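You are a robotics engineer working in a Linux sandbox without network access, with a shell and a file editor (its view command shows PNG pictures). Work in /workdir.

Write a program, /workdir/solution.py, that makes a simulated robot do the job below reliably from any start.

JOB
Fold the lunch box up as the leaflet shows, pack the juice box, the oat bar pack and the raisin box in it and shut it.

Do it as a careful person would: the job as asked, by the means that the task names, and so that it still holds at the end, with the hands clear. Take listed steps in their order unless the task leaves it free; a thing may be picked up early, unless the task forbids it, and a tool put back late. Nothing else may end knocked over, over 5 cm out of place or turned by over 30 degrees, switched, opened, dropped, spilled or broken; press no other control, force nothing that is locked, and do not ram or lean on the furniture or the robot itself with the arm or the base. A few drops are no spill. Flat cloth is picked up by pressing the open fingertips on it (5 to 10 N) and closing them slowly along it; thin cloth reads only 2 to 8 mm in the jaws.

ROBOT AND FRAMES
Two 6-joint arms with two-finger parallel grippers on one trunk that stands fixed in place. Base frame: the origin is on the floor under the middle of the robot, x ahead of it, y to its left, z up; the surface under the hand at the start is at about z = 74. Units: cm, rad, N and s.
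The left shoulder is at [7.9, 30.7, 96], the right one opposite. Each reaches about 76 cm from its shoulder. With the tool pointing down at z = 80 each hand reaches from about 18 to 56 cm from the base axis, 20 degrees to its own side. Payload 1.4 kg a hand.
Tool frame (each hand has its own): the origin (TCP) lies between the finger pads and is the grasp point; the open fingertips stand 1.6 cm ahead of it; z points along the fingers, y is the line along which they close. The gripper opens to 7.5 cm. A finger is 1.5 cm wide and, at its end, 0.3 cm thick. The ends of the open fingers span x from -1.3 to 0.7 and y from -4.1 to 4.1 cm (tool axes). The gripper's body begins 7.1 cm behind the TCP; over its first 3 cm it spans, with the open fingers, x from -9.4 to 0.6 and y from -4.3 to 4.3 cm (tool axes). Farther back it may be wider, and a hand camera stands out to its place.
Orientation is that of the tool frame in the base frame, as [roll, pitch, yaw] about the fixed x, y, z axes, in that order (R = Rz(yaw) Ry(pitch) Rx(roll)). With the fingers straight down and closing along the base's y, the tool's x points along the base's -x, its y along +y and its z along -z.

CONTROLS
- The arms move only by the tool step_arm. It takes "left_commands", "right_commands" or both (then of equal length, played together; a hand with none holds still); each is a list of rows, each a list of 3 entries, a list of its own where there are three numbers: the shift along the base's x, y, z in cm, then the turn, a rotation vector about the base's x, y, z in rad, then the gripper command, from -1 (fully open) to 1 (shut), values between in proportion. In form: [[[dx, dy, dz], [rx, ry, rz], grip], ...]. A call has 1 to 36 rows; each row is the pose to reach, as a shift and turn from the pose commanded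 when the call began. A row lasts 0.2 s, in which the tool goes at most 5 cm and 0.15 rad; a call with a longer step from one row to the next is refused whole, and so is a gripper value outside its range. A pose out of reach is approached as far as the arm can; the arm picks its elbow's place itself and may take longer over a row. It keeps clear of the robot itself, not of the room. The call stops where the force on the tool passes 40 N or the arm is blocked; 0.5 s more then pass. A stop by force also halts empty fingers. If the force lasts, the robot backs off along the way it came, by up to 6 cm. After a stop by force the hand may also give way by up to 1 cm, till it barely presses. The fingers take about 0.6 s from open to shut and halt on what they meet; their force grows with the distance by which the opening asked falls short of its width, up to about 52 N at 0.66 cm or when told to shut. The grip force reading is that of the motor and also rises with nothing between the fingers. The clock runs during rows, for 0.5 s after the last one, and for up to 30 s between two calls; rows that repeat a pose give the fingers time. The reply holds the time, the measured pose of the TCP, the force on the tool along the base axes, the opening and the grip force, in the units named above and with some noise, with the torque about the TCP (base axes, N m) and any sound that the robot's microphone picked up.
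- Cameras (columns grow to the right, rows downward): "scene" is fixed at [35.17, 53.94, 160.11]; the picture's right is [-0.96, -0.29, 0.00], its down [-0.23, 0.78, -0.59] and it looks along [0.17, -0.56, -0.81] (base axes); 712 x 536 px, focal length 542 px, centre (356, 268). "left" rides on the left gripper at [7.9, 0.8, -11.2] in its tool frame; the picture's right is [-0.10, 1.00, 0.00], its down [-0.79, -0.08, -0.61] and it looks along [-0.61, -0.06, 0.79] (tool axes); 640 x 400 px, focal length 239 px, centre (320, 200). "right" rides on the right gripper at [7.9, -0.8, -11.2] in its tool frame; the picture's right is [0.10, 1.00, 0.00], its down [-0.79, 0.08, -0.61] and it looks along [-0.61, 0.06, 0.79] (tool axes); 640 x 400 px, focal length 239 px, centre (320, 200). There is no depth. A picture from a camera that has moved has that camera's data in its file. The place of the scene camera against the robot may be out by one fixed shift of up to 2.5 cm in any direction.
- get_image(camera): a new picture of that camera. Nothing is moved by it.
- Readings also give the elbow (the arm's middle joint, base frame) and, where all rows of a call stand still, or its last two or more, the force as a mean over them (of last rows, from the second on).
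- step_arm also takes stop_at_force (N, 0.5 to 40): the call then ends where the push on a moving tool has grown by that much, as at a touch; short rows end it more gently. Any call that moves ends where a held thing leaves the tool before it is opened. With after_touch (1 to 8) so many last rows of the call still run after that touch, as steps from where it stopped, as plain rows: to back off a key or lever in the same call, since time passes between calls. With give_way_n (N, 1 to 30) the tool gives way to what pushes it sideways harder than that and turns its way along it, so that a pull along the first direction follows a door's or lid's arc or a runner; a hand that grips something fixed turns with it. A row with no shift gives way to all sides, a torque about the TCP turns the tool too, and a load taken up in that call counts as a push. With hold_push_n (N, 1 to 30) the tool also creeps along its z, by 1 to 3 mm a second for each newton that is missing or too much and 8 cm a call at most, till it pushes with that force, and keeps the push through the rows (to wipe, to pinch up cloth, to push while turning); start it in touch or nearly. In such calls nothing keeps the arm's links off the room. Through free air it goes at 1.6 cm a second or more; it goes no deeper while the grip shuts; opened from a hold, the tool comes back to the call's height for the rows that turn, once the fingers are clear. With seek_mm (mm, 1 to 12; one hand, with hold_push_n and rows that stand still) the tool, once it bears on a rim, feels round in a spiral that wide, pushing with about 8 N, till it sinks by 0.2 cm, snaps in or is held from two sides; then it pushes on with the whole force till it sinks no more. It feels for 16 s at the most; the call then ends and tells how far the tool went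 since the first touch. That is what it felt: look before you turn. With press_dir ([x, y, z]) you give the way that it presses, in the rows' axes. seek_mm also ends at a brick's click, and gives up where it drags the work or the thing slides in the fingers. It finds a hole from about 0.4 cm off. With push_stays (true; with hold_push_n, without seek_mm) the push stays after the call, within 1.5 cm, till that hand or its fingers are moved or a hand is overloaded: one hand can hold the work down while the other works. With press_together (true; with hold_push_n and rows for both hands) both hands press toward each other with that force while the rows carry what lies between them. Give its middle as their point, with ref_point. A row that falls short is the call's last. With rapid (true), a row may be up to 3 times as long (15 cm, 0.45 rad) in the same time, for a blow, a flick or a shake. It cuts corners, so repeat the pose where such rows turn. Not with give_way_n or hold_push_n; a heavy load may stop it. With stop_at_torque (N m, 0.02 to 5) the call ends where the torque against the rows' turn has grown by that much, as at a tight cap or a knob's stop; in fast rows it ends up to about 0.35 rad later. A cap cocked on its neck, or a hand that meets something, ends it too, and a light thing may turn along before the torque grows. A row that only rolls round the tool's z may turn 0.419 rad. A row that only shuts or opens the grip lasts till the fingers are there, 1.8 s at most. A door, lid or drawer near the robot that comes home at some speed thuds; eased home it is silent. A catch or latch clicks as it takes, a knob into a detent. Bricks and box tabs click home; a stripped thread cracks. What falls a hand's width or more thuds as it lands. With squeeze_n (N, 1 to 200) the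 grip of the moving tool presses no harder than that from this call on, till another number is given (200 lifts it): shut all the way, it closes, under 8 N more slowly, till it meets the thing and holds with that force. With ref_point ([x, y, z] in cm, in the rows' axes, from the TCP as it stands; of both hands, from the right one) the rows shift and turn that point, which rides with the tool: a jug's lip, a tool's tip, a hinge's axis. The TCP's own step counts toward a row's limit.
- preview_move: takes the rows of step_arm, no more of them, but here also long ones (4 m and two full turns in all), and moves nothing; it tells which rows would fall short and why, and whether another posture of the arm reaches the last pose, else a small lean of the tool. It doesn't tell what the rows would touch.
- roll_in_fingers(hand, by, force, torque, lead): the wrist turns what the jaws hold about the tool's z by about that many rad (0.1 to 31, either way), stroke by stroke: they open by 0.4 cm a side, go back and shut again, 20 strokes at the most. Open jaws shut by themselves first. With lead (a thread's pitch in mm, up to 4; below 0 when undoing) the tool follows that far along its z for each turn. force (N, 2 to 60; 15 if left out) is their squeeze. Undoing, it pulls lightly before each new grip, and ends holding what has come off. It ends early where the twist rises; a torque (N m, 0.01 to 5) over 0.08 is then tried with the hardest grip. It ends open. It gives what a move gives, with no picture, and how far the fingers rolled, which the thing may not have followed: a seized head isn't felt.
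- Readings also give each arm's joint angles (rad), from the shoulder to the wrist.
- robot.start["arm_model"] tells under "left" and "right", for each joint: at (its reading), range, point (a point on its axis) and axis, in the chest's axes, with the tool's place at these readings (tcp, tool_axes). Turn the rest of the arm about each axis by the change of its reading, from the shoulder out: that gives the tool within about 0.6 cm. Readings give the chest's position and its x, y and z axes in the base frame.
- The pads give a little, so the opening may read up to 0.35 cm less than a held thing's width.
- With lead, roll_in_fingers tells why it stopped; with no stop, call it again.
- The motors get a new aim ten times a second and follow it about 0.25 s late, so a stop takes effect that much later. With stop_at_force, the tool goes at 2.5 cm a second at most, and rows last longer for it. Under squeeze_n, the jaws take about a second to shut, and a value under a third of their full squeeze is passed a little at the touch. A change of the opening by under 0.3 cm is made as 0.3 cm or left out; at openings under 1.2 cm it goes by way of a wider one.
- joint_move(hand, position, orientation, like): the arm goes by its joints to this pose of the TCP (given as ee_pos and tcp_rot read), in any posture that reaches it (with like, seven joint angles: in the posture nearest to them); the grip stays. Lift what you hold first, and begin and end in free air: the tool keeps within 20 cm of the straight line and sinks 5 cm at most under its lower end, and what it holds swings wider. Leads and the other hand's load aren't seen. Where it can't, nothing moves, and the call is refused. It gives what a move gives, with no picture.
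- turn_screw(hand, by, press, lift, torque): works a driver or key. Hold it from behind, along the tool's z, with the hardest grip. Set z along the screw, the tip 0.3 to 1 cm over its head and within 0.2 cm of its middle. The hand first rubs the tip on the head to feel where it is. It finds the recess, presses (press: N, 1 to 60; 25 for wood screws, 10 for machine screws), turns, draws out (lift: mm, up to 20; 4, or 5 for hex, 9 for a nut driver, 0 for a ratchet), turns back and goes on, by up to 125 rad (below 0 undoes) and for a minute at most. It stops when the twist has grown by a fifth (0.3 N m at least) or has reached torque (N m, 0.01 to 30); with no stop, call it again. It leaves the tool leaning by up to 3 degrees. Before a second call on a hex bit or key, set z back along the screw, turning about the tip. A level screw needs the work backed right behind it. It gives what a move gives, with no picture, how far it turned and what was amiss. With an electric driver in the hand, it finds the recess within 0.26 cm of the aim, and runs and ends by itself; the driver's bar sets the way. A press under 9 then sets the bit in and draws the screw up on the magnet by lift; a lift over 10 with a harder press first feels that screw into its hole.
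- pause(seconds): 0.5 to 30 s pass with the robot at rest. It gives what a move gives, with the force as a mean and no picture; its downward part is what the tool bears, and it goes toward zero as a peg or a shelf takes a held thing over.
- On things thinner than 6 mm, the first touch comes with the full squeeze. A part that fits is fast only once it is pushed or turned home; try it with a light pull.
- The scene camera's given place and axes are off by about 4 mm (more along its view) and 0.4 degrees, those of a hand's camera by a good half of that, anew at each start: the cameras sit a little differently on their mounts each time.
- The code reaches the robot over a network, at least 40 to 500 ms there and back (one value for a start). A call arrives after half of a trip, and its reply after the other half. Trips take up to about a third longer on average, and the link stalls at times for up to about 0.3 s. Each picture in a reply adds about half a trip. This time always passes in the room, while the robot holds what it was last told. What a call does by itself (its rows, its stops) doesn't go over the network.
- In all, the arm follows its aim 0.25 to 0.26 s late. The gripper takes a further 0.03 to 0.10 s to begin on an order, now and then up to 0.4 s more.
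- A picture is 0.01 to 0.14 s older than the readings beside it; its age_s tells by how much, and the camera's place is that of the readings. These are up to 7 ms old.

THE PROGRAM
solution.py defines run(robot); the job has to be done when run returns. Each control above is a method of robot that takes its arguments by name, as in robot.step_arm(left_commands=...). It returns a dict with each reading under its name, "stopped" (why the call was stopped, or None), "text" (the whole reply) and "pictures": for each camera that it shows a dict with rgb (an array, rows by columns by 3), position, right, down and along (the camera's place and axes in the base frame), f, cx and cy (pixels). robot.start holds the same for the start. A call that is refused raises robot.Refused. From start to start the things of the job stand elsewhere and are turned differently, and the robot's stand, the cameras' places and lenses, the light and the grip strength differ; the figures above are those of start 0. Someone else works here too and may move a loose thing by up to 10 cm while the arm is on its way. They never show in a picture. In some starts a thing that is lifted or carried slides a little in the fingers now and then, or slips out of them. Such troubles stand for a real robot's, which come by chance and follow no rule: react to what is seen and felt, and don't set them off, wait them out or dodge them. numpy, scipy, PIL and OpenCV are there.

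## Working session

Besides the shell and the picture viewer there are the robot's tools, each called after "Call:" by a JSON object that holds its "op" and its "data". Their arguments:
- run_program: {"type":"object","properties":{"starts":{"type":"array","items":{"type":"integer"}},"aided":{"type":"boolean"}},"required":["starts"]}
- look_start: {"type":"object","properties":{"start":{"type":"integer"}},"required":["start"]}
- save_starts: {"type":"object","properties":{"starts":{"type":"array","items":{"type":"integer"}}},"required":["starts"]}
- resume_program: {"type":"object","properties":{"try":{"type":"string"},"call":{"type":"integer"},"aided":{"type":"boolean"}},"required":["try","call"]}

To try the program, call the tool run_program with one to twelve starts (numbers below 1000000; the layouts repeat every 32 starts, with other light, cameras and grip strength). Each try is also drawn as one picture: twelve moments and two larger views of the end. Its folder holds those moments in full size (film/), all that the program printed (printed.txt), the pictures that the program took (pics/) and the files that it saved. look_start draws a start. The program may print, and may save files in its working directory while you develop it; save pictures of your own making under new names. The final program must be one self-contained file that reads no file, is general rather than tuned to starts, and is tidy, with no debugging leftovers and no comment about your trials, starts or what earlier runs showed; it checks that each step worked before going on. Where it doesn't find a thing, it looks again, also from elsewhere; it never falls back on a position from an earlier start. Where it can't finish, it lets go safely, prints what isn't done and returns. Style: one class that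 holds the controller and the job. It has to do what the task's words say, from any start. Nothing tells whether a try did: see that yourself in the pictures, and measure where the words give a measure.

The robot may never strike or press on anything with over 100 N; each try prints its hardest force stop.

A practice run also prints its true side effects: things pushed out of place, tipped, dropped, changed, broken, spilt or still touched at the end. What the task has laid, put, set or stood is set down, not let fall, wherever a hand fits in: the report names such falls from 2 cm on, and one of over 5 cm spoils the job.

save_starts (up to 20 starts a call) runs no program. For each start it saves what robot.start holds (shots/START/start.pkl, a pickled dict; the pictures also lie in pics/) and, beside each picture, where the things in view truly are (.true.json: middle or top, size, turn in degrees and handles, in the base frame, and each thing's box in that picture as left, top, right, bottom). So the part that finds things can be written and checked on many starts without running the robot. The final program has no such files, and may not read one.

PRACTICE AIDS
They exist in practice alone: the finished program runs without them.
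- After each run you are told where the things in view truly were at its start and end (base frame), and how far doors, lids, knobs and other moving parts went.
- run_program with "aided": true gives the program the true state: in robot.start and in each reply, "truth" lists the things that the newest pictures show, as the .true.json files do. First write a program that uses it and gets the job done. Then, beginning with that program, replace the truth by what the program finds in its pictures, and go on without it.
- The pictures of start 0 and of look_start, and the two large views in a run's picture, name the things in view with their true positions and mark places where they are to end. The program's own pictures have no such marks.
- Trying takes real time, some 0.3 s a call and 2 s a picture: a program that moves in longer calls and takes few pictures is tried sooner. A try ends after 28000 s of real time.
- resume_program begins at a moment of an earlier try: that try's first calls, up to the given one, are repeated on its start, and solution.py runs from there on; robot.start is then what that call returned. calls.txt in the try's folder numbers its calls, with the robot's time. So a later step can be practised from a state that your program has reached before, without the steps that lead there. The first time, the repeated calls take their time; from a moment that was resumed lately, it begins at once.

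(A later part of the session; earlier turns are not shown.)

```bash
cd /workdir; cat src/c_core.py
```

```text
# ---------------------------------------------------------------- the filter's state

SPREADS = []


def add_state(*spreads):
    SPREADS.extend(spreads)
    return np.arange(len(SPREADS) - len(spreads), len(SPREADS))


BOX = add_state(2.0, 2.0, 4.0)  # x, y and the turn in degrees
CREASES = add_state(*[0.3] * len(PANELS))  # degrees
OFFSETS = {h: add_state(*np.radians([0.5, 0.7, 0.7, 3.5, 1.5, 2.5])) for h in HANDS}  # true joints less their readings
SHIFT = {h: add_state(0.4, 0.3, 0.6) for h in HANDS}
LOCAL = {h: add_state(0.007, 0.007, 0.007, 0.15, 0.15, 0.15) for h in HANDS}  # what holds only near one posture
MOUNT = {h: add_state(0.004, 0.004, 0.004, 0.2, 0.2, 0.2) for h in HANDS}  # a camera's turn and shift
MOUNT["scene"] = add_state(0.006, 0.006, 0.006, 1.2, 1.2, 1.2)
SPREADS = np.array(SPREADS)

TRIES = 5


class Failed(Exception):
    """A step could not be done."""


class GaveUp(Exception):
    """A step failed again and again."""


class LunchBoxJob:
    carrying = None
    sounds = ""
    trunk_margin = 0.0

    def __init__(self, robot):
        self.robot = robot
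        self.reading = robot.start
        self.state, self.cov = np.zeros(len(SPREADS)), np.diag(SPREADS**2)
        self.aim, self.sent, self.joints, self.lag, self.camera_in_tool, self.pictured_at = {}, {}, {}, {}, {}, {}
        self.bare, self.packs, self.holds_tried = np.zeros(MAP.shape[:2], bool), {}, []
        self.gains = {camera: white_balance(picture["rgb"]) for camera, picture in robot.start["pictures"].items()}
        for hand in HANDS:
            self.take_over(hand, OPEN)
            place, axes = self.sent[hand]
            view = self.view_of(robot.start["pictures"][hand])
            self.camera_in_tool[hand] = (view.eye - place) @ axes, axes.T @ view.axes
            self.pictured_at[hand] = self.joints[hand]

    # ------------------------------------------------------------ moving

    def true_pose(self, hand, joints, state):
        place, axes = forward(hand, joints + state[OFFSETS[hand]])
        return place + self.hand_shift(hand, state), matrix_of(state[LOCAL[hand][:3]]) @ axes

    @staticmethod
    def hand_shift(hand, state):
        """A wrist offset barely moves the TCP with the arm straight ahead, hence the term in x."""
        return state[SHIFT[hand]] + state[LOCAL[hand][3:]] + (27 * state[OFFSETS[hand][3]], 0, -0.45)

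    def joints_for(self, hand, aim):
        place = tcp_of(aim) - self.hand_shift(hand, self.state)
        joints, spare = inverse(hand, place, matrix_of(-self.state[LOCAL[hand][:3]]) @ aim.axes)
        return joints - self.state[OFFSETS[hand]], spare

    def can_reach(self, hand, aim):
        joints, spare = self.joints_for(hand, aim)
        in_range = (joints > JOINT_LOW + 0.04).all() and (joints < JOINT_HIGH - 0.04).all()
        if spare < 1.0 or not in_range:
            return False
        return all(trunk_room(hand, *forward(hand, q)) > self.trunk_margin for q in (joints, joints + give(hand, joints, aim)))

    def read_pose(self, hand):
        return np.array(self.reading[hand + "_ee_pos"]), Rotation.from_euler("xyz", self.reading[hand + "_tcp_rot"]).as_matrix()

    def where(self, hand, offset=0.0):
        """Where the tip truly is, and the tool's axes."""
        place, axes = self.true_pose(hand, inverse(hand, *self.read_pose(hand))[0], self.state)
        return fingertip(place, axes, offset), axes

    def take_over(self, hand, opening):
        """Go on from where the hand has come to rest."""
        self.sent[hand] = self.read_pose(hand)
        self.joints[hand], self.lag[hand] = inverse(hand, *self.sent[hand])[0], np.zeros(6)
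        self.aim[hand] = Aim(*self.where(hand), opening)

    def check_command(self, hand):
        """A stop may leave the robot's command off the one reckoned here; in free air the readings show by how much."""
        if np.linalg.norm(self.where(hand, self.aim[hand].offset)[0] - self.aim[hand].tip) > 0.4:
            self.sent[hand] = forward(hand, inverse(hand, *self.read_pose(hand))[0] + self.lag[hand])

    def between(self, hand, start, end, count):
        """Aims on the straight line to `end`; the tool turns as the joints would turn it."""
        a, b = (inverse(hand, tcp_of(aim), aim.axes)[0] for aim in (start, end))
        aims = []
        for part in np.arange(1, count) / count:
            mixed = Aim(*(p + (q - p) * part for p, q in zip(start, end)))
            aims.append(mixed._replace(axes=forward(hand, a + (b - a) * part)[1]))
        return aims + [end]

    def rows_needed(self, hand, start, end, speed):
        axes = [start.axes] + [aim.axes for aim in self.between(hand, start, end, 4)]
        swing = 4 * max(np.linalg.norm(rotvec_of(b @ a.T)) for a, b in zip(axes, axes[1:]))
        needs = np.linalg.norm(tcp_of(end) - tcp_of(start)) / speed, swing / 0.12, abs(end.opening - start.opening) / 2.5, np.linalg.norm(end.push - start.push) / (3 * min(speed, 2))
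        return max(1, int(np.ceil(max(needs))))

    def command_for(self, hand, aim):
        """The pose to send: past the aim by the joints' friction, and by their give under the wanted push."""
        joints = self.joints_for(hand, aim)[0]
        self.lag[hand] = np.clip(self.lag[hand] + joints - self.joints[hand], -FRICTION_LAG, FRICTION_LAG)
        self.joints[hand] = joints
        return forward(hand, np.clip(joints + give(hand, joints, aim) + self.lag[hand], JOINT_LOW, JOINT_HIGH))

    def claimed(self, hand, aims):
        """The spheres of an arm at these aims: where it truly is, and where it is told to be."""
        true, told = [], []
        for aim in aims:
            joints = self.joints_for(hand, aim)[0]
            place, axes = forward(hand, joints + give(hand, joints, aim))
            true.append(spheres(hand, aim))
            told.append(spheres(hand, Aim(fingertip(place, axes), axes, aim.opening)))
        return np.vstack(true), np.vstack(told)

    def move(self, paths, speed=3.5, rest=0, **options):
        """Take each hand through its list of aims, the hands in step, at `speed` cm a row."""
        aims = {hand: [self.aim[hand]] for hand in paths}
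        for k in range(max(map(len, paths.values()))):
            ends = {hand: path[min(k, len(path) - 1)] for hand, path in paths.items()}
            count = max(self.rows_needed(hand, aims[hand][-1], end, speed) for hand, end in ends.items())
            for hand, end in ends.items():
                aims[hand] += self.between(hand, aims[hand][-1], end, count)
        rows = [dict(zip(aims, row)) for row in zip(*aims.values())][1:]
        rows = [{hand: (*self.command_for(hand, aim), aim) for hand, aim in row.items()} for row in rows + rows[-1:] * rest]
        while rows:
            rows = self.short_steps(rows)
            rows = rows[self.send(rows[:36], options) :]

    def short_steps(self, rows):
        """The rows of poses, with more put in wherever a step is longer than the robot allows or comes down on the table."""
        result, last = [], {hand: (*self.sent[hand], self.aim[hand]) for hand in HANDS}
        for row in rows:
            steps = {h: (row[h][0] - last[h][0], rotvec_of(row[h][1] @ last[h][1].T)) for h in row}
            needs = [max(np.linalg.norm(shift) / 4.9, np.linalg.norm(spin) / 0.148) for shift, spin in steps.values()]
            needs += [(last[h][2].tip[2] - aim.tip[2]) / LANDING_STEP for h, (*_, aim) in row.items() if aim.tip[2] < TABLE + 1.6]
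            count = int(max(needs)) + 1
            for part in np.arange(1, count + 1) / count:
                result.append({h: (last[h][0] + part * shift, matrix_of(part * spin) @ last[h][1], row[h][2]) for h, (shift, spin) in steps.items()})
            last = row
        return result

    def send(self, rows, options):
        """Play the rows and tell how many were done. Card that springs from between the fingers is no reason to stop."""
        calls = {}
        for hand in rows[0]:
            origin, origin_axes = self.sent[hand]
            calls[hand + "_commands"] = [
                [(place - origin).tolist(), rotvec_of(axes @ origin_axes.T).tolist(), float(1 - 2 * aim.opening / OPEN)]
                for place, axes, aim in (row[hand] for row in rows)
            ]
        self.reading = self.robot.step_arm(**calls, **options)
        self.sounds += self.reading.get("heard", "")
        stopped = self.reading["stopped"]
        trouble = stopped or next((f"{key}: {self.reading[key]}" for key in self.reading if "out of reach" in key), "")
        self.trunk_margin += 0.8 * ("robot's body" in self.reading["text"])
        row = re.search(r"row (\d+)", stopped or "")
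        done = min(len(rows), int(row.group(1))) if row else len(rows)
        for hand, (place, axes, aim) in rows[done - 1].items():
            self.sent[hand], self.aim[hand] = (place, axes), aim
        idle = {hand: [aim] for hand, aim in self.aim.items() if hand not in rows[0] and aim.push.any()}
        for hand in HANDS if stopped else rows[0] if trouble else ():
            self.take_over(hand, self.aim[hand].opening)
        if trouble and (self.carrying or "left the tool" not in trouble):
            raise Failed(trouble)
        if stopped and idle:  # a stop also ends the other hand's push
            self.move(idle, speed=2)
        return done

    def wait(self, seconds):
        for part in np.diff(np.r_[np.arange(0, seconds, 30), seconds]):
            self.reading = self.robot.pause(seconds=float(max(part, 0.5)))

    def route(self, hand, end, height):
        """The aims that take a hand up to `height` above the table, across and down to `end`."""
        start = self.aim[hand]._replace(push=NO_PUSH)
        over = [aim._replace(tip=np.append(aim.tip[:2], max(aim.tip[2], TABLE + height)), push=NO_PUSH) for aim in (start, end)]
        return [start, *over, end]

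    # ------------------------------------------------------------ the box's frame

    @property
    def angles(self):
        return self.state[CREASES]

    def at(self, u, v, w=0.0):
        x, y, yaw = self.state[BOX]
        return turn(2, np.radians(yaw)) @ (u, v, w) + (x, y, TABLE)

    def in_box_frame(self, point):
        return (point - self.at(0, 0)) @ turn(2, np.radians(self.state[BOX[2]]))

    def outline(self):
        return folded_samples(self.angles)[0] @ turn(2, np.radians(self.state[BOX[2]])).T + self.at(0, 0)

    def balls(self, hand, aim):
        balls = spheres(hand, aim)
        return np.c_[self.in_box_frame(balls[:, :3]), balls[:, 3]]

    def pose(self, hand, spot, facing, towards=0.0, lean=0.0, opening=0.0, push=NO_PUSH):
        """An aim given in the box's frame."""
        yaw = self.state[BOX[2]]
        return self.within_reach(hand, Aim(self.at(*spot), tool_axes(facing + yaw, towards + yaw, lean), opening, turn(2, np.radians(yaw)) @ push))

    def within_reach(self, hand, aim):
        """The aim, with the fingers leaning as far as the arm needs to get there: outward, or off the trunk."""
        for lean, towards in product(range(0, 70, 2), (bearing(aim.tip - shoulder(hand)), 180)):
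            leant = aim._replace(axes=leaning(towards, lean) @ aim.axes)
            if self.can_reach(hand, leant):
                return leant
        raise Failed(f"the {hand} hand cannot reach {aim.tip.round(1)}")

    def travel(self, hand, end, height=9, **options):
        """Bring a hand to `end` by the way that keeps clearest of the other arm and the card."""
        other, routes = self.balls(OTHER[hand], self.aim[OTHER[hand]]), []
        for rise, aside in product((0, -4, 4, 9), (0, 8)):
            start, up, over, _ = self.route(hand, end, height + rise)
            routes.append([start, up, over._replace(tip=over.tip + (0, aside * SIGN[hand], 0)), end])

        def room(route):
            aims = [aim for a, b in zip(route[1:], route[2:]) for aim in self.between(hand, a, b, 8)]
            if not all(self.can_reach(hand, aim) for aim in aims):
                return -np.inf
            balls = np.vstack([self.balls(hand, aim) for aim in aims])
            return min(gap_between(balls, other), gap_to_card(balls, self.angles) + 2.5, 3.5)

        self.move({hand: max(routes, key=room)}, **options)

    # ------------------------------------------------------------ looking

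    @staticmethod
    def view_of(picture):
        axes = np.array([picture["right"], picture["down"], picture["along"]], float).T
        u, _, vt = np.linalg.svd(axes)
        return View(picture["rgb"], np.array(picture["position"], float), u @ vt, picture["f"], np.array([picture["cx"], picture["cy"]]) - 0.5)

    def picture(self, camera):
        """A new picture, with its camera where the readings put it."""
        view = self.view_of(self.robot.get_image(camera=camera)["pictures"][camera])
        view = view._replace(rgb=view.rgb * self.gains[camera])
        if camera in HANDS:
            joints = self.joints_behind(camera, view)
            kept = np.exp(-np.linalg.norm(joints - self.pictured_at[camera]) / 0.7)
            self.pictured_at[camera], local = joints, LOCAL[camera]
            self.state[local] *= kept
            self.cov[local] *= kept
            self.cov[:, local] *= kept
            self.cov[local, local] += (1 - kept**2) * SPREADS[local] ** 2
        return view

    def joints_behind(self, hand, view):
        eye, axes = self.camera_in_tool[hand]
        tool = view.axes @ axes.T
        return inverse(hand, view.eye - tool @ eye, tool)[0]

    def corrected(self, camera, view, state):
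        """The view with its camera where it truly is."""
        mount = state[MOUNT[camera]]
        if camera == "scene":
            return view._replace(eye=view.eye + mount[3:], axes=matrix_of(mount[:3]) @ view.axes)
        eye, axes = self.camera_in_tool[camera]
        place, tool = self.true_pose(camera, self.joints_behind(camera, view), state)
        return view._replace(eye=place + tool @ (eye + mount[3:]), axes=tool @ matrix_of(mount[:3]) @ axes)

    def seen_from_box(self, camera, view, state):
        view, box = self.corrected(camera, view, state), turn(2, np.radians(state[BOX[2]]))
        return view._replace(eye=(view.eye - (*state[BOX[:2]], TABLE)) @ box, axes=box.T @ view.axes)

    def absorb(self, slope, change, information):
        """Update the filter from the fitted `change` of quantities that depend on the state by `slope`."""
        cov = slope @ self.cov @ slope.T
        gain = self.cov @ slope.T @ np.linalg.inv(cov)
        self.state += gain @ change
        self.cov -= gain @ (cov - np.linalg.inv(np.linalg.inv(cov) + information)) @ gain.T
        self.cov = (self.cov + self.cov.T) / 2

    def expect(self, index, value, spread):
        """Forget what is known of some entries of the state in favour of a guess."""
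        self.state[index] = value
        self.cov[index], self.cov[:, index] = 0, 0
        self.cov[index, index] = np.square(spread)

    def loosen(self, shift, spin):
        """The box may have slid by about `shift` cm and `spin` degrees."""
        self.cov[BOX, BOX] += np.square([shift, shift, spin])

    def fit_view(self, camera, view):
        """The fit of the box to a picture, and how its unknowns depend on the state."""
        seen = self.seen_from_box(camera, view, self.state)

        def unknowns(state):
            other = self.seen_from_box(camera, view, state)
            return np.r_[rotvec_of(other.axes @ seen.axes.T), other.eye, state[CREASES]]

        slope = jacobian(unknowns, self.state)
        return fit_box(seen, self.angles, slope @ self.cov @ slope.T, np.vstack([self.balls(hand, self.aim[hand])[:-10] for hand in HANDS])), slope

    def measure(self, camera, view):
        """Update the filter from a picture and return the fit, if any. If the box isn't where it was, search round there for it."""
        fit, slope = self.fit_view(camera, view)
        if fit.match < 0.75:
            state, cov = self.state.copy(), self.cov.copy()
            grid = [state[i] + np.arange(-span, span + 1, step) for i, span, step in zip(BOX, (14, 14, 44), (2, 2, 4))]
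            self.expect(BOX, search_box(self.corrected(camera, view, state), self.angles, *grid), (1.5, 1.5, 3.5))
            anew = self.fit_view(camera, view)
            if anew[0].match > max(fit.match + 0.1, 0.65):
                fit, slope = anew
            else:
                self.state, self.cov = state, cov
        if fit.match < 0.6:
            return None
        self.absorb(slope, fit.change, fit.information)
        return fit

    def decide(self, views, panels, stances):
        """Measure from the cameras' `views`, with the creases of `panels` near whichever of the stances fits them best."""
        state, cov, outcomes = self.state, self.cov, []
        for stance in stances:
            self.state, self.cov = state.copy(), cov.copy()
            self.expect(CREASES[panels], stance, np.clip(np.abs(stance) / 2.2, 2, 11))
            fits = list(filter(None, (self.measure(camera, view) for camera, view in views.items())))
            if fits:
                outcomes.append((sum(fit.support for fit in fits), self.state, self.cov))
        _, self.state, self.cov = max(outcomes, key=lambda outcome: outcome[0], default=(0, state, cov))
        return bool(outcomes)

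    def look(self, camera):
        return self.measure(camera, self.picture(camera))

    def see(self, *cameras):
        """Look at the box with the first of these cameras that makes it out, or else with any other."""
        if not any(self.look(camera) for camera in dict.fromkeys((*cameras, *HANDS, "scene"))):
            raise Failed("the box was lost from sight")

    def find_fingertips(self, hand, views):
        """Calibrate a hand camera's mount on the tips of the open fingers, dark in all of `views`."""
        brightest = np.max([view.rgb.mean(2) for view in views], 0)
        eye, axes = self.camera_in_tool[hand]

        def tips(state):
            mount = state[MOUNT[hand]]
            view = views[0]._replace(eye=eye + mount[3:], axes=matrix_of(mount[:3]) @ axes)
            return project(view, np.array([[0.53, -3.97, 1.6], [0.53, 3.97, 1.6]])).ravel()

        found = []
        for column, row in np.rint(tips(self.state)).astype(int).reshape(2, 2):
            window = brightest[row - 16 : row + 24, column - 16 : column + 17]
            dark = window < (np.percentile(window, 5) + np.median(window)) / 2
            top = np.argmax(dark.sum(1) >= 2)
            found += [column - 16 + np.nonzero(dark[top : top + 4])[1].mean(), row - 16 + top]
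        miss, slope = found - tips(self.state), jacobian(tips, self.state)
        if np.abs(miss).max() < 15:
            cov = slope @ self.cov @ slope.T
            self.absorb(slope, cov @ np.linalg.solve(cov + 0.5 * np.eye(4), miss), 2 * np.eye(4))
```

```bash
cd /workdir; cat src/d_job.py src/f_pack.py src/g_steps.py src/y_run.py
```

```text
    # ------------------------------------------------------------ getting ready

    @staticmethod
    def parked(hand):
        return Aim(np.array([26.0, 42.0 * SIGN[hand], TABLE + 20]), tool_axes(0), OPEN)

    def park(self, *hands):
        away = [hand for hand in hands if np.linalg.norm(self.aim[hand].tip - self.parked(hand).tip) > 1]
        if away:
            self.move({hand: self.route(hand, self.parked(hand), 12) for hand in away}, rest=2)
        for hand in away:
            self.check_command(hand)

    def lookout(self, hand, spot, height=13, facing=0):
        """An aim from which a hand's camera sees the table round `spot` (x, y)."""
        reach = np.append(spot[:2], TABLE + height) - shoulder(hand)
        outward, distance = bearing(reach), np.hypot(*reach[:2])
        tip = shoulder(hand) + reach + heading(outward) * (np.clip(distance - 3, 24, 52) - distance)
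        return self.within_reach(hand, Aim(tip, tool_axes(outward + facing, outward, 12), OPEN))

    def find_box(self):
        """Search the whole table for the box: with the fixed camera, then from several places with the hands'."""
        self.park(*HANDS)
        for camera, spot in [("scene", None)] + [(hand, (42, y)) for y in (15, 0, 30) for hand in HANDS]:
            if spot:
                self.travel(camera, self.lookout(camera, spot, 22), 22, rest=3)
            view = self.picture(camera)
            grid = np.arange(24, 66, 2), np.arange(-16, 46, 2), np.arange(-180, 180, 4)
            self.expect(BOX, search_box(self.corrected(camera, view, self.state), self.angles, *grid), (3, 3, 5))
            found = self.measure(camera, view)
            if spot:
                self.park(camera)
            if found:
                return
        raise Failed("the lunch box was not found")

    def inspect(self, panel):
        """Look at the box from two sides to tell how a panel stands; tells whether the box was made out."""
        spot, height, views = self.at(*0.6 * PANELS[panel].outline.mean(0)), 26 if self.angles[BACK] > 20 else 20, {}
        for hand in HANDS:
            self.travel(hand, self.lookout(hand, spot + (0, 6 * SIGN[hand], 0), height), height + 2, rest=3)
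            views[hand] = self.picture(hand)
            self.park(hand)
        return self.decide(views, *STANCES[panel])

    def calibrate(self, hand):
        """Look at the flat blank from several postures of an arm; returns the pictures."""
        views, seen = [], 0
        for shift, height, facing in ((0, 17, 0), (4, 11, 65), (-4, 12, -65), (-8, 8, 0)):
            self.move({hand: [self.lookout(hand, self.at(0, 4) + (0, shift, 0), height, facing)]}, rest=3)
            views.append(self.picture(hand))
            seen += bool(self.measure(hand, views[-1]))
        self.find_fingertips(hand, views)
        if seen < 3:
            raise Failed(f"the {hand} hand's camera did not make out the blank")
        return views

    def survey(self):
        """Find the blank, calibrate both arms on it, and chart the table and the packs."""
        self.find_box()
        for hand in HANDS:
            for view in self.calibrate(hand):
                self.chart(hand, view)
            self.move({hand: [self.lookout(hand, (42, 28 * SIGN[hand]), 20)]}, rest=3)
            self.chart(hand, self.picture(hand))
            self.park(hand)
        view = self.picture("scene")
        self.measure("scene", view)
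        self.chart("scene", view)
        self.draw_bounds()

    def chart(self, camera, view):
        """Note the bare table and the packs that a picture shows."""
        view = self.corrected(camera, view, self.state)
        self.bare |= bare_table(view)
        for pack in PACKS:
            sighting = fit_pack(view, pack)
            if sighting and sighting.miss < self.packs.get(pack, Sighting(None, 3)).miss:
                self.packs[pack] = sighting

    def draw_bounds(self):
        """From the chart, find the table's near edge, its right end, and for each y the x at which the leaflet begins."""
        self.edge = MAP_X[np.argmax(self.bare.sum(1) > 12)] - 0.5
        self.right_end = MAP_Y[np.argmax(self.bare[MAP_X < 60].sum(0) > 8)]
        things = [block(pack, place, 6) for pack, (place, _) in self.packs.items()] + [self.outline()]
        free = self.bare.astype(np.uint8)
        for points in things:
            cv2.fillConvexPoly(free, cv2.convexHull(np.int32(np.rint(points[:, 1::-1] - (MAP_Y[0], MAP_X[0])))), 1)
        taken = grow(~grow(free, 5), 5) & (MAP[..., 0] > 46) | (MAP[..., 0] == MAP_X[-1])
        self.foot = median_filter(MAP_X[taken.argmax(0)], 7)

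    def room_behind(self, points):
        """How far these points may go along x before one of them meets the leaflet."""
        return (np.interp(points[:, 1], MAP_Y, self.foot) - points[:, 0]).min()


    # ------------------------------------------------------------ the packs

    def sight(self, pack):
        """Look for a pack with the right hand's camera; a clear view of it is kept as its place."""
        sighting = fit_pack(self.corrected("right", self.picture("right"), self.state), pack)
        if sighting and sighting.miss < CLEAR_VIEW:
            self.packs[pack] = sighting
        return sighting

    def locate(self, pack):
        """Get a close, clear view of a pack: where it was last seen, or else from one lookout after another."""
        spots = [self.packs[pack].place] if pack in self.packs else []
        spots += [(44, -22), (28, -20), (60, -8), (40, 2), (42, -42), (64, -28), (42, 20)]
        half_hidden = None
        for _ in range(12):
            spot = spots.pop(0)
            self.travel("right", self.lookout("right", spot), 14, rest=3)
            sighting = self.sight(pack)
            away = sighting and np.linalg.norm(sighting.place[:2] - spot[:2])
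            if sighting and sighting.miss < CLEAR_VIEW and away < 8:
                return sighting.place
            if sighting and self.in_tray(sighting.place):
                half_hidden = sighting.place
            elif sighting and away > 3:
                spots.insert(0, sighting.place)
            if not spots:
                break
        if half_hidden is None:
            raise Failed(f"the {pack.name} was not found")
        return half_hidden

    @staticmethod
    def pack_aim(pack, place, lean, opening=0.0, height=0.0):
        """An aim with the fingers either side of a pack, leaning along it."""
        tip = np.append(place[:2], TABLE + max(0.5, pack.size[2] - 1.9) + height)
        return Aim(tip, tool_axes(place[2], place[2], lean), opening)

    def plan_grip(self, pack, place, leans):
        """The pack's place, turned the way that the hand faces, and the lean; None if it can't be gripped like that."""
        outward = bearing(np.append(place[:2], 0) - shoulder("right"))
        ways = sorted((place[2], place[2] + 180), key=lambda way: abs(wrap(way - outward - 20)))
        for lean, way in product(leans, ways):
            aim = self.pack_aim(pack, (*place[:2], way), lean, OPEN)
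            if all(self.can_reach("right", raised(aim, height)) for height in (0, 8)) and gap_to_card(self.balls("right", aim), self.angles) > 0.3:
                return np.append(place[:2], way), lean
        return None

    def pick(self, pack, leans):
        """Grip a pack, looking at it again from just above; returns the hand's lean."""
        for _ in range(4):
            plan = self.plan_grip(pack, self.packs[pack].place, leans)
            if not plan:
                raise Failed(f"the {pack.name} can't be gripped where it lies")
            self.travel("right", self.pack_aim(pack, *plan, OPEN, 7), 10, rest=3)
            sighting = self.sight(pack)
            if not sighting or sighting.miss > CLEAR_VIEW:
                raise Failed(f"the {pack.name} is not where it was")
            place, lean = plan[0] + (*(sighting.place - plan[0])[:2], wrap(sighting.place[2] - plan[0][2], 180)), plan[1]
            if np.linalg.norm((place - plan[0]) / (1, 1, 5)) < 2.5:
                break
        aim = partial(self.pack_aim, pack, place, lean)
        self.move({"right": [aim(OPEN, 4), aim(OPEN)]}, speed=1.5, rest=1)
        self.move({"right": [aim(0)]}, rest=5, squeeze_n=PACK_SQUEEZE)
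        self.check_held(pack)
        self.carrying = pack, lean
        return lean

    def check_held(self, pack):
        if not pack.size[2] - 0.6 < self.reading["right_gripper_width"] < pack.size[1] + 0.5:
            raise Failed(f"the {pack.name} is not in the jaws")

    def leave_pack(self, pack, gap):
        """Open the jaws by `gap` and draw the hand up."""
        self.check_held(pack)
        self.carrying = None
        aim = self.aim["right"]._replace(opening=min(OPEN, self.reading["right_gripper_width"] + gap))
        self.move({"right": [aim]}, rest=3, squeeze_n=200)
        self.move({"right": [raised(aim, 9), raised(aim, 10)._replace(opening=OPEN)]}, speed=1.5, rest=2)

    def draw_pack(self, pack, place):
        """With the fingertips on top of a pack that is too far off or too near to grip, slide it into reach."""
        top = np.append(place[:2], TABLE + pack.size[2])
        outward, distance = bearing(top - shoulder("right")), np.linalg.norm((top - shoulder("right"))[:2])
        way = heading(min(outward, 40) + 10) * np.clip(distance - 46, 6, 16) if top[0] > 29 else 7 * heading(180)
        path = [self.within_reach("right", Aim(top - part * way, tool_axes(outward + 90, outward, 15))) for part in np.linspace(0, 1, 7)]
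        self.travel("right", raised(path[0], 6), 10)
        self.press({"right": path[0]}, -SLIDE_PRESS * UP)
        self.drag({"right": path})
        self.let_go(["right"], 10)
        self.packs[pack] = Sighting(place - way, CLEAR_VIEW)

    def free_spot(self, pack, lean):
        """A place for a pack on the table's right, clear of the other things and of the folding."""
        others = [block(other, place, 8) for other, (place, _) in self.packs.items() if other != pack]
        others = np.vstack(others + [self.outline()])[:, :2]
        for y, x in product(np.arange(PACKS_ROW, self.right_end + 6, -3), np.arange(max(self.edge + 5, 30), 58)):
            place = np.array([x, y, 90])
            reachable = all(self.can_reach("right", self.pack_aim(pack, place, tilt, 0, height)) for tilt, height in ((lean, 0), (lean, 5), (20, 0), (20, 8)))
            if reachable and cdist(block(pack, place, 8)[:, :2], others).min() > 3.5:
                return place
        raise Failed(f"there is no room to put the {pack.name} aside")

    def put_aside(self, pack):
        """Bring a pack to where it is out of the way of the folding and easy to grip."""
        for _ in range(6):
            place = self.locate(pack)
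            if block(pack, place)[:, 1].max() < PACKS_ROW + 8 and self.plan_grip(pack, place, PACKING_LEANS):
                return
            if not self.plan_grip(pack, place, ANY_LEAN):
                self.draw_pack(pack, place)
                continue
            self.set_down(pack, self.pick(pack, ANY_LEAN))
        raise Failed(f"the {pack.name} could not be put aside")

    def set_down(self, pack, lean):
        """Carry the pack in the jaws to a free spot and leave it there."""
        aim = partial(self.pack_aim, pack, self.free_spot(pack, lean), lean, 0.0)
        self.move({"right": self.route("right", aim(4.2), 9 if self.angles[FRONT] > 80 else 5)}, speed=2.5)
        self.move({"right": [aim(0.05)]}, speed=1, rest=2)
        self.packs[pack] = Sighting(np.append(aim().tip[:2], 90), CLEAR_VIEW)
        self.leave_pack(pack, 2)

    def clear_table(self):
        """Put all packs aside, beginning with those that lie farthest to the right."""
        self.park("left")
        for pack in sorted(PACKS, key=lambda pack: self.packs[pack].place[1] if pack in self.packs else 0):
            self.attempt(f"putting the {pack.name} aside", partial(self.put_aside, pack))

    def in_tray(self, place):
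        return self.angles[FRONT] > 80 and (np.abs(self.in_box_frame(np.append(place[:2], TABLE))[:2]) < (7.5, 5.5)).all()

    def stow(self, pack):
        """Lower a pack into the tray, slide it to its place there and leave it."""
        place = self.locate(pack)
        if self.in_tray(place):
            return
        if not self.plan_grip(pack, place, PACKING_LEANS):
            self.put_aside(pack)
        lean = self.pick(pack, PACKING_LEANS)

        def aim(spot, height):
            yaw = self.state[BOX[2]]
            level = self.pack_aim(pack, np.append(self.at(*spot)[:2], yaw + 90), lean, 0, height + 0.035 * abs(pack.roll))
            return level._replace(axes=leaning(yaw, pack.roll) @ level.axes)

        self.move({"right": [raised(self.aim["right"], 8), aim(pack.lowered, 8)]}, speed=2.5, rest=3)
        self.look("right")
        self.check_held(pack)
        self.move({"right": [aim(pack.lowered, 7.5), aim(pack.lowered, 0.6), aim(pack.left, 0.5), aim(pack.left, 0.15)]}, speed=1, rest=2)
        self.packs[pack] = Sighting(np.append(self.aim["right"].tip[:2], 90), CLEAR_VIEW)
        self.leave_pack(pack, 0.8)
        sighting = self.sight(pack)
        if not sighting or not self.in_tray(sighting.place):
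            raise Failed(f"the {pack.name} is not in the box")

    # ------------------------------------------------------------ the job

    def retreat(self):
        """Let go of everything, a pack only on the table, and take both hands up and away."""
        if self.carrying and self.reading["right_gripper_width"] > 1:
            with suppress(Failed, self.robot.Refused):
                self.set_down(*self.carrying)
        self.carrying = None
        for hand in sorted(HANDS, key=lambda hand: np.linalg.norm(self.aim[hand].push)):
            for height in (12, 16, 20):
                with suppress(Failed, self.robot.Refused):
                    width = self.reading[hand + "_gripper_width"]
                    aim = self.aim[hand]._replace(push=NO_PUSH, opening=min(OPEN, width + 1.5) if width > 0.08 else 0.0)
                    self.move({hand: [aim, raised(aim, max(0, TABLE + height - aim.tip[2]))]}, speed=1.5, squeeze_n=200)
                    self.park(hand)
                    break

    def look_again(self, panel):
        """After a mishap in the work on a panel, measure the box's place and creases anew."""
        self.loosen(2, 5)
        self.cov[CREASES, CREASES] += np.where(self.angles > 8, 6, 2) ** 2
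        if not self.inspect(panel):
            self.find_box()

    def attempt(self, name, step, panel=FLOOR):
        """Do a step; if it fails, let go, look again and begin it anew."""
        self.trunk_margin, self.holds_tried = 0.0, []
        for tries_left in range(TRIES)[::-1]:
            try:
                return step()
            except (Failed, self.robot.Refused) as trouble:
                print(f"Trouble with {name}: {trouble}")
                self.retreat()
                if not tries_left:
                    raise GaveUp from trouble
                with suppress(Failed, self.robot.Refused):
                    self.look_again(panel)

    def steps(self):
        """The job in the leaflet's order, each step with the panel that it moves; the lid is shut last."""

        def folding(name, fold):
            return name, partial(self.fold_up, fold), fold.panel

        return [
            ("finding the blank", self.survey),
            ("making room", self.clear_table),
            folding("the far side", FAR_SIDE),
            folding("the near side", NEAR_SIDE),
            *(("an ear", partial(self.fold_ear, s, t), EAR[s, t]) for s, t in product((1, -1), (-1, 1))),
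            ("the front wall", self.fold_front, FRONT),
            folding("the far wing", FAR_WING),
            folding("the near wing", NEAR_WING),
            folding("the flap", LID_FLAP),
            ("the back wall", self.raise_back, BACK),
            *((f"packing the {pack.name}", partial(self.stow, pack)) for pack in PACKS),
            ("shutting the lid", self.shut_lid, BACK),
        ]

    def run(self):
        steps = self.steps()
        for k, step in enumerate(steps):
            try:
                self.attempt(*step)
            except GaveUp:
                print("Not done:", ", ".join(name for name, *_ in steps[k:]))
                return
        print("The lunch box is folded, packed and shut.")


def run(robot):
    LunchBoxJob(robot).run()
```

```bash
cd /workdir; cat src/z_dev.py; cat mk; cat mont
```

```text
import pickle, os, time
np.set_printoptions(precision=1, suppress=True, linewidth=220)
TRUE_NAMES = {SIDE[-1]:'left side',SIDE[1]:'right side',EAR[-1,-1]:'left front ear',EAR[-1,1]:'left back ear',EAR[1,-1]:'right front ear',EAR[1,1]:'right back ear',FRONT:'front wall',RIM:'wall top',INNER:'inner wall',BACK:'back wall',LID:'lid',WING[-1]:'left lid wing',WING[1]:'right lid wing',FLAP:'lid flap'}
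SHORT = {SIDE[-1]:'S-',SIDE[1]:'S+',EAR[-1,-1]:'Ef-',EAR[-1,1]:'Eb-',EAR[1,-1]:'Ef+',EAR[1,1]:'Eb+',FRONT:'F',RIM:'R',INNER:'I',BACK:'B',LID:'L',WING[-1]:'W-',WING[1]:'W+',FLAP:'Fl'}
T0=time.time()
import builtins
_log=[None,None]
def print(*a,flush=True):
    if _log[0] is None and os.getcwd().startswith('/workdir/dev'): return builtins.print(*a)
    _log[0]=_log[0] or open('log.txt','w'); builtins.print(*a,file=_log[0],flush=True); trace('#',*a)
def trace(*a):
    _log[1]=_log[1] or open('trace.txt','w'); builtins.print(*a,file=_log[1],flush=True)
class Spy:
    def __init__(s, robot):
        s.robot=robot; s.start=robot.start; s.Refused=robot.Refused; s.n=0; s.T={}; s.fresh={}; s.note(robot.start); s.t=0
    def note(s, r):
        if r.get('truth'):
            s.fresh={t['name'].replace('lunch box ',''):t for t in r['truth']}; s.T.update(s.fresh)
        s.t=r.get('time',getattr(s,'t',0))
        extra={k:v for k,v in r.items() if not(k.startswith(('left_','right_','chest','left joints','right joints')) or k in('text','time','pictures','truth','arm_model')) and v and not k.startswith(('stopped in','stops so'))}
        if extra: trace(r.get('text'))
        if extra: print('   !', s.n, str(extra).replace('hand out of reach, approached as far as the arm can','')[:130])
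        return r
    def __getattr__(s, name):
        def call(**kw):
            s.n+=1; return s.note(getattr(s.robot,name)(**kw))
        return call
class Dev(LunchBoxJob):
    use_truth=False; quiet=False; shown={}; first=0; last=None
    def __init__(s, robot, resume=None):
        spy=Spy(robot); s.log=[]
        if resume:
            d=pickle.load(open(resume,'rb')); spy.n=d.pop('n'); spy.T=d.pop('T'); s.gains={c:np.float32([.96,1,1.04]) for c in('scene',*HANDS)}; s.holds_tried=[]; s.__dict__.update(d); s.reading=robot.start; s.robot=spy; s.packs={PACKS[i]:Sighting(*g) for i,g in d.get('packs',{}).items()}; s.aim={h:Aim(*a[:4],*([a[4] if np.ndim(a[4]) else a[4]*ACROSS] if len(a)>4 else [])) for h,a in s.aim.items()}
        else: super().__init__(spy)
    def mark(s, name, text=''):
        d={k:v for k,v in s.__dict__.items() if k not in('robot','log','first','last','quiet','use_truth','used','inner','all','holds_tried')}; d['n']=s.robot.n; d['T']=s.robot.T; d['aim']={h:tuple(a) for h,a in s.aim.items()}; d['packs']={PACKS.index(p):tuple(g) for p,g in s.packs.items()}
        pickle.dump(d,open(f'ck_{name}.pkl','wb')); print('==',name,text,'call',s.robot.n,'t',round(s.robot.t),'real',round(time.time()-T0),'cpu',round(time.process_time()))
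    def steps(s):
        s.all=super().steps(); return s.all[s.first:s.last]
    all=()
    def attempt(s, name, step, *a):
        k=[i for i,x in enumerate(s.all) if x[1] is step]
        if k: s.mark(str(k[0]),name)
        return super().attempt(name,step,*a)
    def hold_down(s, hand, best, room, *a):
        if room<3: print('   pin room %.1f'%room)
        return super().hold_down(hand,best,room,*a)
    def draw_bounds(s):
        super().draw_bounds(); print(' edge',s.edge,'end',s.right_end,'foot',s.foot[30:110:8],{p.name[0]:(g.place.round(),round(g.miss,1)) for p,g in s.packs.items()})
    def send(s, rows, options):
        import sys
        f=sys._getframe(1)
        while f.f_code.co_name in('move','send','travel'): f=f.f_back
        try: return super().send(rows,options)
        finally:
            for h in rows[0]:
                tip,ax=s.where(h,s.aim[h].offset); trace(s.robot.n,'%.0f'%s.robot.t,f.f_code.co_name,h[0],len(rows),'aim',s.in_box_frame(s.aim[h].tip),'push',s.aim[h].push,'err',tip-s.aim[h].tip,'F',s.reading[h+'_wrist_force'],'w',s.reading[h+'_gripper_width'])
    dbgs={}; used=None
    def fit_view(s, camera, view):
        f,sl=super().fit_view(camera,view); s.dbgs[id(f.change)]=fit_box.debug; return f,sl
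    def absorb(s, slope, change, information): s.used=change; super().absorb(slope,change,information)
    inner=False
    def decide(s, views, panels, stances):
        recs=[dict(n=s.robot.n,camera=c,view=v,state=s.state.copy(),cov=s.cov.copy(),truth=dict(s.robot.fresh),cit=s.camera_in_tool,dbg=None,aim={h:tuple(a) for h,a in s.aim.items()},decide=(panels,stances)) for c,v in views.items()]
        s.inner=True
        try: ok=super().decide(views,panels,stances)
        finally: s.inner=False
        for r in recs: r['after']=s.state.copy()
        s.log+=recs; ta={i:s.robot.T[n]['now'] for i,n in TRUE_NAMES.items() if n in s.robot.T}; b=s.robot.T.get('lunch box')
        if not s.quiet: print(' decide',s.robot.n,ok,s.state[BOX].round(1),b and '(%s %s %s)'%(*b['centre'][:2],b['yaw']),' '.join('%s=%.0f(%s)'%(SHORT[i],s.angles[i],ta.get(i)) for i in SHORT if i in panels or abs(ta.get(i,s.angles[i])-s.angles[i])>4))
        return ok
    def true_angles(s): return {i:s.robot.fresh[n]['now'] for i,n in TRUE_NAMES.items() if n in s.robot.fresh}
    def measure(s, camera, view):
        if s.inner: return super().measure(camera, view)
        ta=s.true_angles(); rec=dict(n=s.robot.n,camera=camera,view=view,state=s.state.copy(),cov=s.cov.copy(),truth=dict(s.robot.fresh),cit=s.camera_in_tool); s.log.append(rec)
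        if s.use_truth:
            for i,a in ta.items(): s.expect(CREASES[i],a,.7)
        fit_box.debug=None; before=s.state[BOX].copy()
        rec['aim']={h:tuple(a) for h,a in s.aim.items()}; f=super().measure(camera, view); rec['after']=s.state.copy(); fit_box.debug=s.dbgs.get(id(s.used)) if f else fit_box.debug; rec['dbg']=fit_box.debug
        b=s.robot.fresh.get('lunch box')
        if not s.quiet or not f:
            dbg=fit_box.debug
            print(' look',s.robot.n,camera[0],'%d/%d'%(dbg[1].sum(),dbg[2].sum()) if dbg else '', 'box' if f else 'BAD',s.state[BOX].round(1),b and '(%s %s %s t%s)'%(*b['centre'][:2],b['yaw'],b['tilt']),
              ' '.join('%s%.0f'%(SHORT[i]+'=',s.angles[i])+('(%.0f)'%ta[i] if i in ta and abs(ta[i]-s.angles[i])>1.5 else '') for i in SHORT if abs(s.angles[i]-rec['state'][CREASES[i]])>1.5 or abs(ta.get(i,s.angles[i])-s.angles[i])>3))
        return f
    def sight(s, pack):
        g=super().sight(pack); t=s.robot.fresh.get(pack.name)
        print(' sight',s.robot.n,pack.name[0],g and '%s miss %.2f'%(g.place,g.miss),t and '(%s %s %s yaw %s t%s)'%(*t['centre'],t['yaw'],t['tilt'])); return g
    def peek(s, tag='', camera='scene'):
        s.robot.get_image(camera=camera); b=s.robot.fresh.get('lunch box')
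        print(' peek',s.robot.n,tag,b and '(%s %s %s t%s)'%(*b['centre'][:2],b['yaw'],b['tilt']),' '.join('%s=%.0f'%(SHORT[i],a) for i,a in s.true_angles().items() if abs(a-s.shown.get(i,0))>1.5)); s.shown=s.true_angles()
    def st(s, h, tag=''):
        tip,ax=s.where(h,s.aim[h].offset); print('  ',tag,h[0],'aim',s.in_box_frame(s.aim[h].tip),'err',tip-s.aim[h].tip,'F',s.reading[h+'_wrist_force'],'w',s.reading[h+'_gripper_width'])
    def save(s):
        for r in s.log: r['view']=r['view']._replace(rgb=cv2.imencode('.png',np.clip(r['view'].rgb,0,255).astype(np.uint8))[1]) if r['view'].rgb.ndim==3 else r['view']
        pickle.dump([dict(r,view=tuple(r['view'])) for r in s.log],open('log.pkl','wb'))
def dev_at(robot, rundir, step, n):
    """State at call n (a look) of a logged run."""
    j=Dev(robot,f'/workdir/runs/{rundir}/ck_{step}.pkl'); r=[r for r in pickle.load(open(f'/workdir/runs/{rundir}/log.pkl','rb')) if r['n']<=n][-1]
    j.state,j.cov=r['after'].copy(),r['cov'].copy(); j.robot.n=n
    for h in HANDS:
        j.aim[h]=Aim(*r['aim'][h]); j.joints[h]=j.joints_for(h,j.aim[h])[0]; j.lag[h]=np.zeros(6); j.sent[h]=j.command_for(h,j.aim[h]); j.check_command(h) if not j.aim[h].push.any() else 0
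    return j
#!/bin/bash
# mk name: solution.py = src parts + dev hooks + dev/name.py ; mk final: without hooks
cd /workdir
if [ "$1" = final ]; then cat src/[a-y]_*.py > solution.py; else cat src/[a-x]_*.py src/z_dev.py dev/$1.py > solution.py; fi
python3 -m py_compile solution.py
#!/usr/bin/env python3
# mont run cols scale items...   items: pic numbers like 15 or 15:x0,y0,x1,y1
import sys,glob,cv2,numpy as np
run=sys.argv[1]
run=sorted(glob.glob('/workdir/runs/*'),key=lambda p:int(p.split('/')[-1].split('_')[0]))[int(run)] if run.startswith('-') else glob.glob(f'/workdir/runs/{int(run):03d}_*')[0]
cols=int(sys.argv[2]);sc=float(sys.argv[3]);ims=[]
items=sys.argv[4:] or [p.split('/')[-1][:-4] for p in sorted(glob.glob(run+'/pics/*.png')) if not p.split('/')[-1].startswith('000')]
for it in items:
    n,_,crop=it.partition(':')
    f=(glob.glob(f'{run}/pics/{int(n):03d}_*.png') if n.isdigit() else glob.glob(f'{run}/pics/{n}.png')+glob.glob(f'{run}/{n}*.png')+glob.glob(f'{run}/{n}*.jpg'))[0]
    im=cv2.imread(f)
    if crop: a,b,c,d=map(int,crop.split(','));im=im[b:d,a:c]
    im=cv2.resize(im,None,fx=sc,fy=sc,interpolation=cv2.INTER_CUBIC if sc>1 else cv2.INTER_AREA)
    cv2.putText(im,f.split('/')[-1][:-4],(4,16),0,.55,(0,255,255),1,cv2.LINE_AA);ims.append(im)
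h=max(i.shape[0] for i in ims);w=max(i.shape[1] for i in ims)
W=np.zeros((h*((len(ims)+cols-1)//cols),w*cols,3),np.uint8)
for k,i in enumerate(ims): W[k//cols*h:k//cols*h+i.shape[0],k%cols*w:k%cols*w+i.shape[1]]=i
cv2.imwrite('/workdir/dev/v.png',W)
```

Call:
{"op": "resume_program", "data": {"try": "091_start28", "call": 211, "aided": true}}

```text
start 28: the program ran to its end; ended at 832 s after 99 calls; force stops 0; side effects: lunch box is still touched; picture: runs/092_start28/film.png
truly, at the start (base frame, cm): lunch box middle [41.7, 1.2, 74.1], turned 22.0 degrees; juice box middle [38.1, -18.2, 75.6], turned 116.0 degrees; lunch box inside top [41.7, 1.3, 74.2], turned 22.0 degrees; oat bar pack middle [26.0, -17.0, 74.9], turned -35.0 degrees; raisin box middle [53.1, -23.9, 75.0], turned 116.0 degrees; lunch box left back ear middle [27.4, 5.5, 74.1], turned to -0.0 degrees (shut 90.0, open 0.0); lunch box left side middle [30.9, -3.2, 74.1], turned to 0.0 degrees (shut 90.0, open 0.0); lunch box left lid wing middle [24.5, 15.4, 74.1], turned to 0.0 degrees (shut 90.0, open 0.0); lunch box back wall middle [38.0, 10.3, 74.1], turned to 0.0 degrees (shut 90.0, open 0.0); lunch box left front ear middle [34.4, -11.9, 74.1], turned to -0.0 degrees (shut 90.0, open 0.0); lunch box lid middle [34.5, 19.0, 74.1], turned to -0.0 degrees (shut 90.0, open 0.0); lunch box front wall middle [45.4, -7.9, 74.1], turned to 0.0 degrees (shut 90.0, open 0.0); lunch box inner wall middle [47.9, -14.1, 74.1], turned to -0.0 degrees (shut 90.0, open 0.0); lunch box wall top middle [46.7, -11.0, 74.1], turned to -0.0 degrees (shut 90.0, open 0.0); lunch box right back ear middle [49.0, 14.3, 74.1], turned to 0.0 degrees (shut 90.0, open 0.0); lunch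 box lid flap middle [31.1, 27.4, 74.1], turned to -0.0 degrees (shut 90.0, open 0.0)
truly, at the end (base frame, cm): lunch box middle [38.6, 6.9, 74.1], turned -3.0 degrees; juice box middle [37.9, -29.8, 75.5], turned 89.0 degrees; lunch box inside top [38.6, 7.0, 74.2], turned -3.0 degrees; oat bar pack middle [45.1, -29.6, 74.9], turned 90.0 degrees; raisin box middle [30.1, -29.7, 75.0], turned 89.0 degrees; lunch box inner wall middle [37.8, -9.5, 74.2], turned to 0.4 degrees (shut 90.0, open 0.0); lunch box wall top middle [38.0, -6.3, 74.1], turned to 0.3 degrees (shut 90.0, open 0.0); lunch box left back ear middle [33.1, 13.4, 77.2], turned to 93.5 degrees (shut 90.0, open 0.0); lunch box right back ear middle [44.7, 13.0, 77.3], turned to 91.9 degrees (shut 90.0, open 0.0); lunch box back wall middle [39.0, 16.7, 74.1], turned to 0.2 degrees (shut 90.0, open 0.0); lunch box front wall middle [38.1, -2.9, 74.1], turned to 0.1 degrees (shut 90.0, open 0.0); lunch box left side middle [29.9, 7.3, 77.2], turned to 89.0 degrees (shut 90.0, open 0.0); lunch box right side middle [47.3, 6.5, 77.2], turned to 87.3 degrees (shut 90.0, open 0.0); lunch box left front ear middle [32.5, 0.6, 77.2], turned to 87.8 degrees (shut 90.0, open 0.0); lunch box right front ear middle [44.1, 0.1, 77.3], turned to 88.6 degrees (shut 90.0, open 0.0); lunch box lid middle [39.4, 26.1, 74.1], turned to -0.2 degrees (shut 90.0, open 0.0)
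truly, parts that move: lunch box left back ear turns from 90 (shut) to 0 (open) degrees: -0 at the start, -27.3 to 166 on the way, 93.5 at the end; lunch box left side turns from 90 (shut) to 0 (open) degrees: 0 at the start, 0 to 149.1 on the way, 89 at the end; lunch box left lid wing turns from 90 (shut) to 0 (open) degrees: 0 at the start, 0 to 0.1 on the way, 0.1 at the end; lunch box back wall turns from 90 (shut) to 0 (open) degrees: 0 at the start, -0.9 to 0.6 on the way, 0.2 at the end; lunch box left front ear turns from 90 (shut) to 0 (open) degrees: -0 at the start, -27.3 to 156.9 on the way, 87.8 at the end; lunch box lid turns from 90 (shut) to 0 (open) degrees: -0 at the start, -0.2 to 0.2 on the way, -0.2 at the end; lunch box front wall turns from 90 (shut) to 0 (open) degrees: 0 at the start, -1.8 to 4.4 on the way, 0.1 at the end; lunch box inner wall turns from 90 (shut) to 0 (open) degrees: -0 at the start, -0 to 9.8 on the way, 0.4 at the end
```

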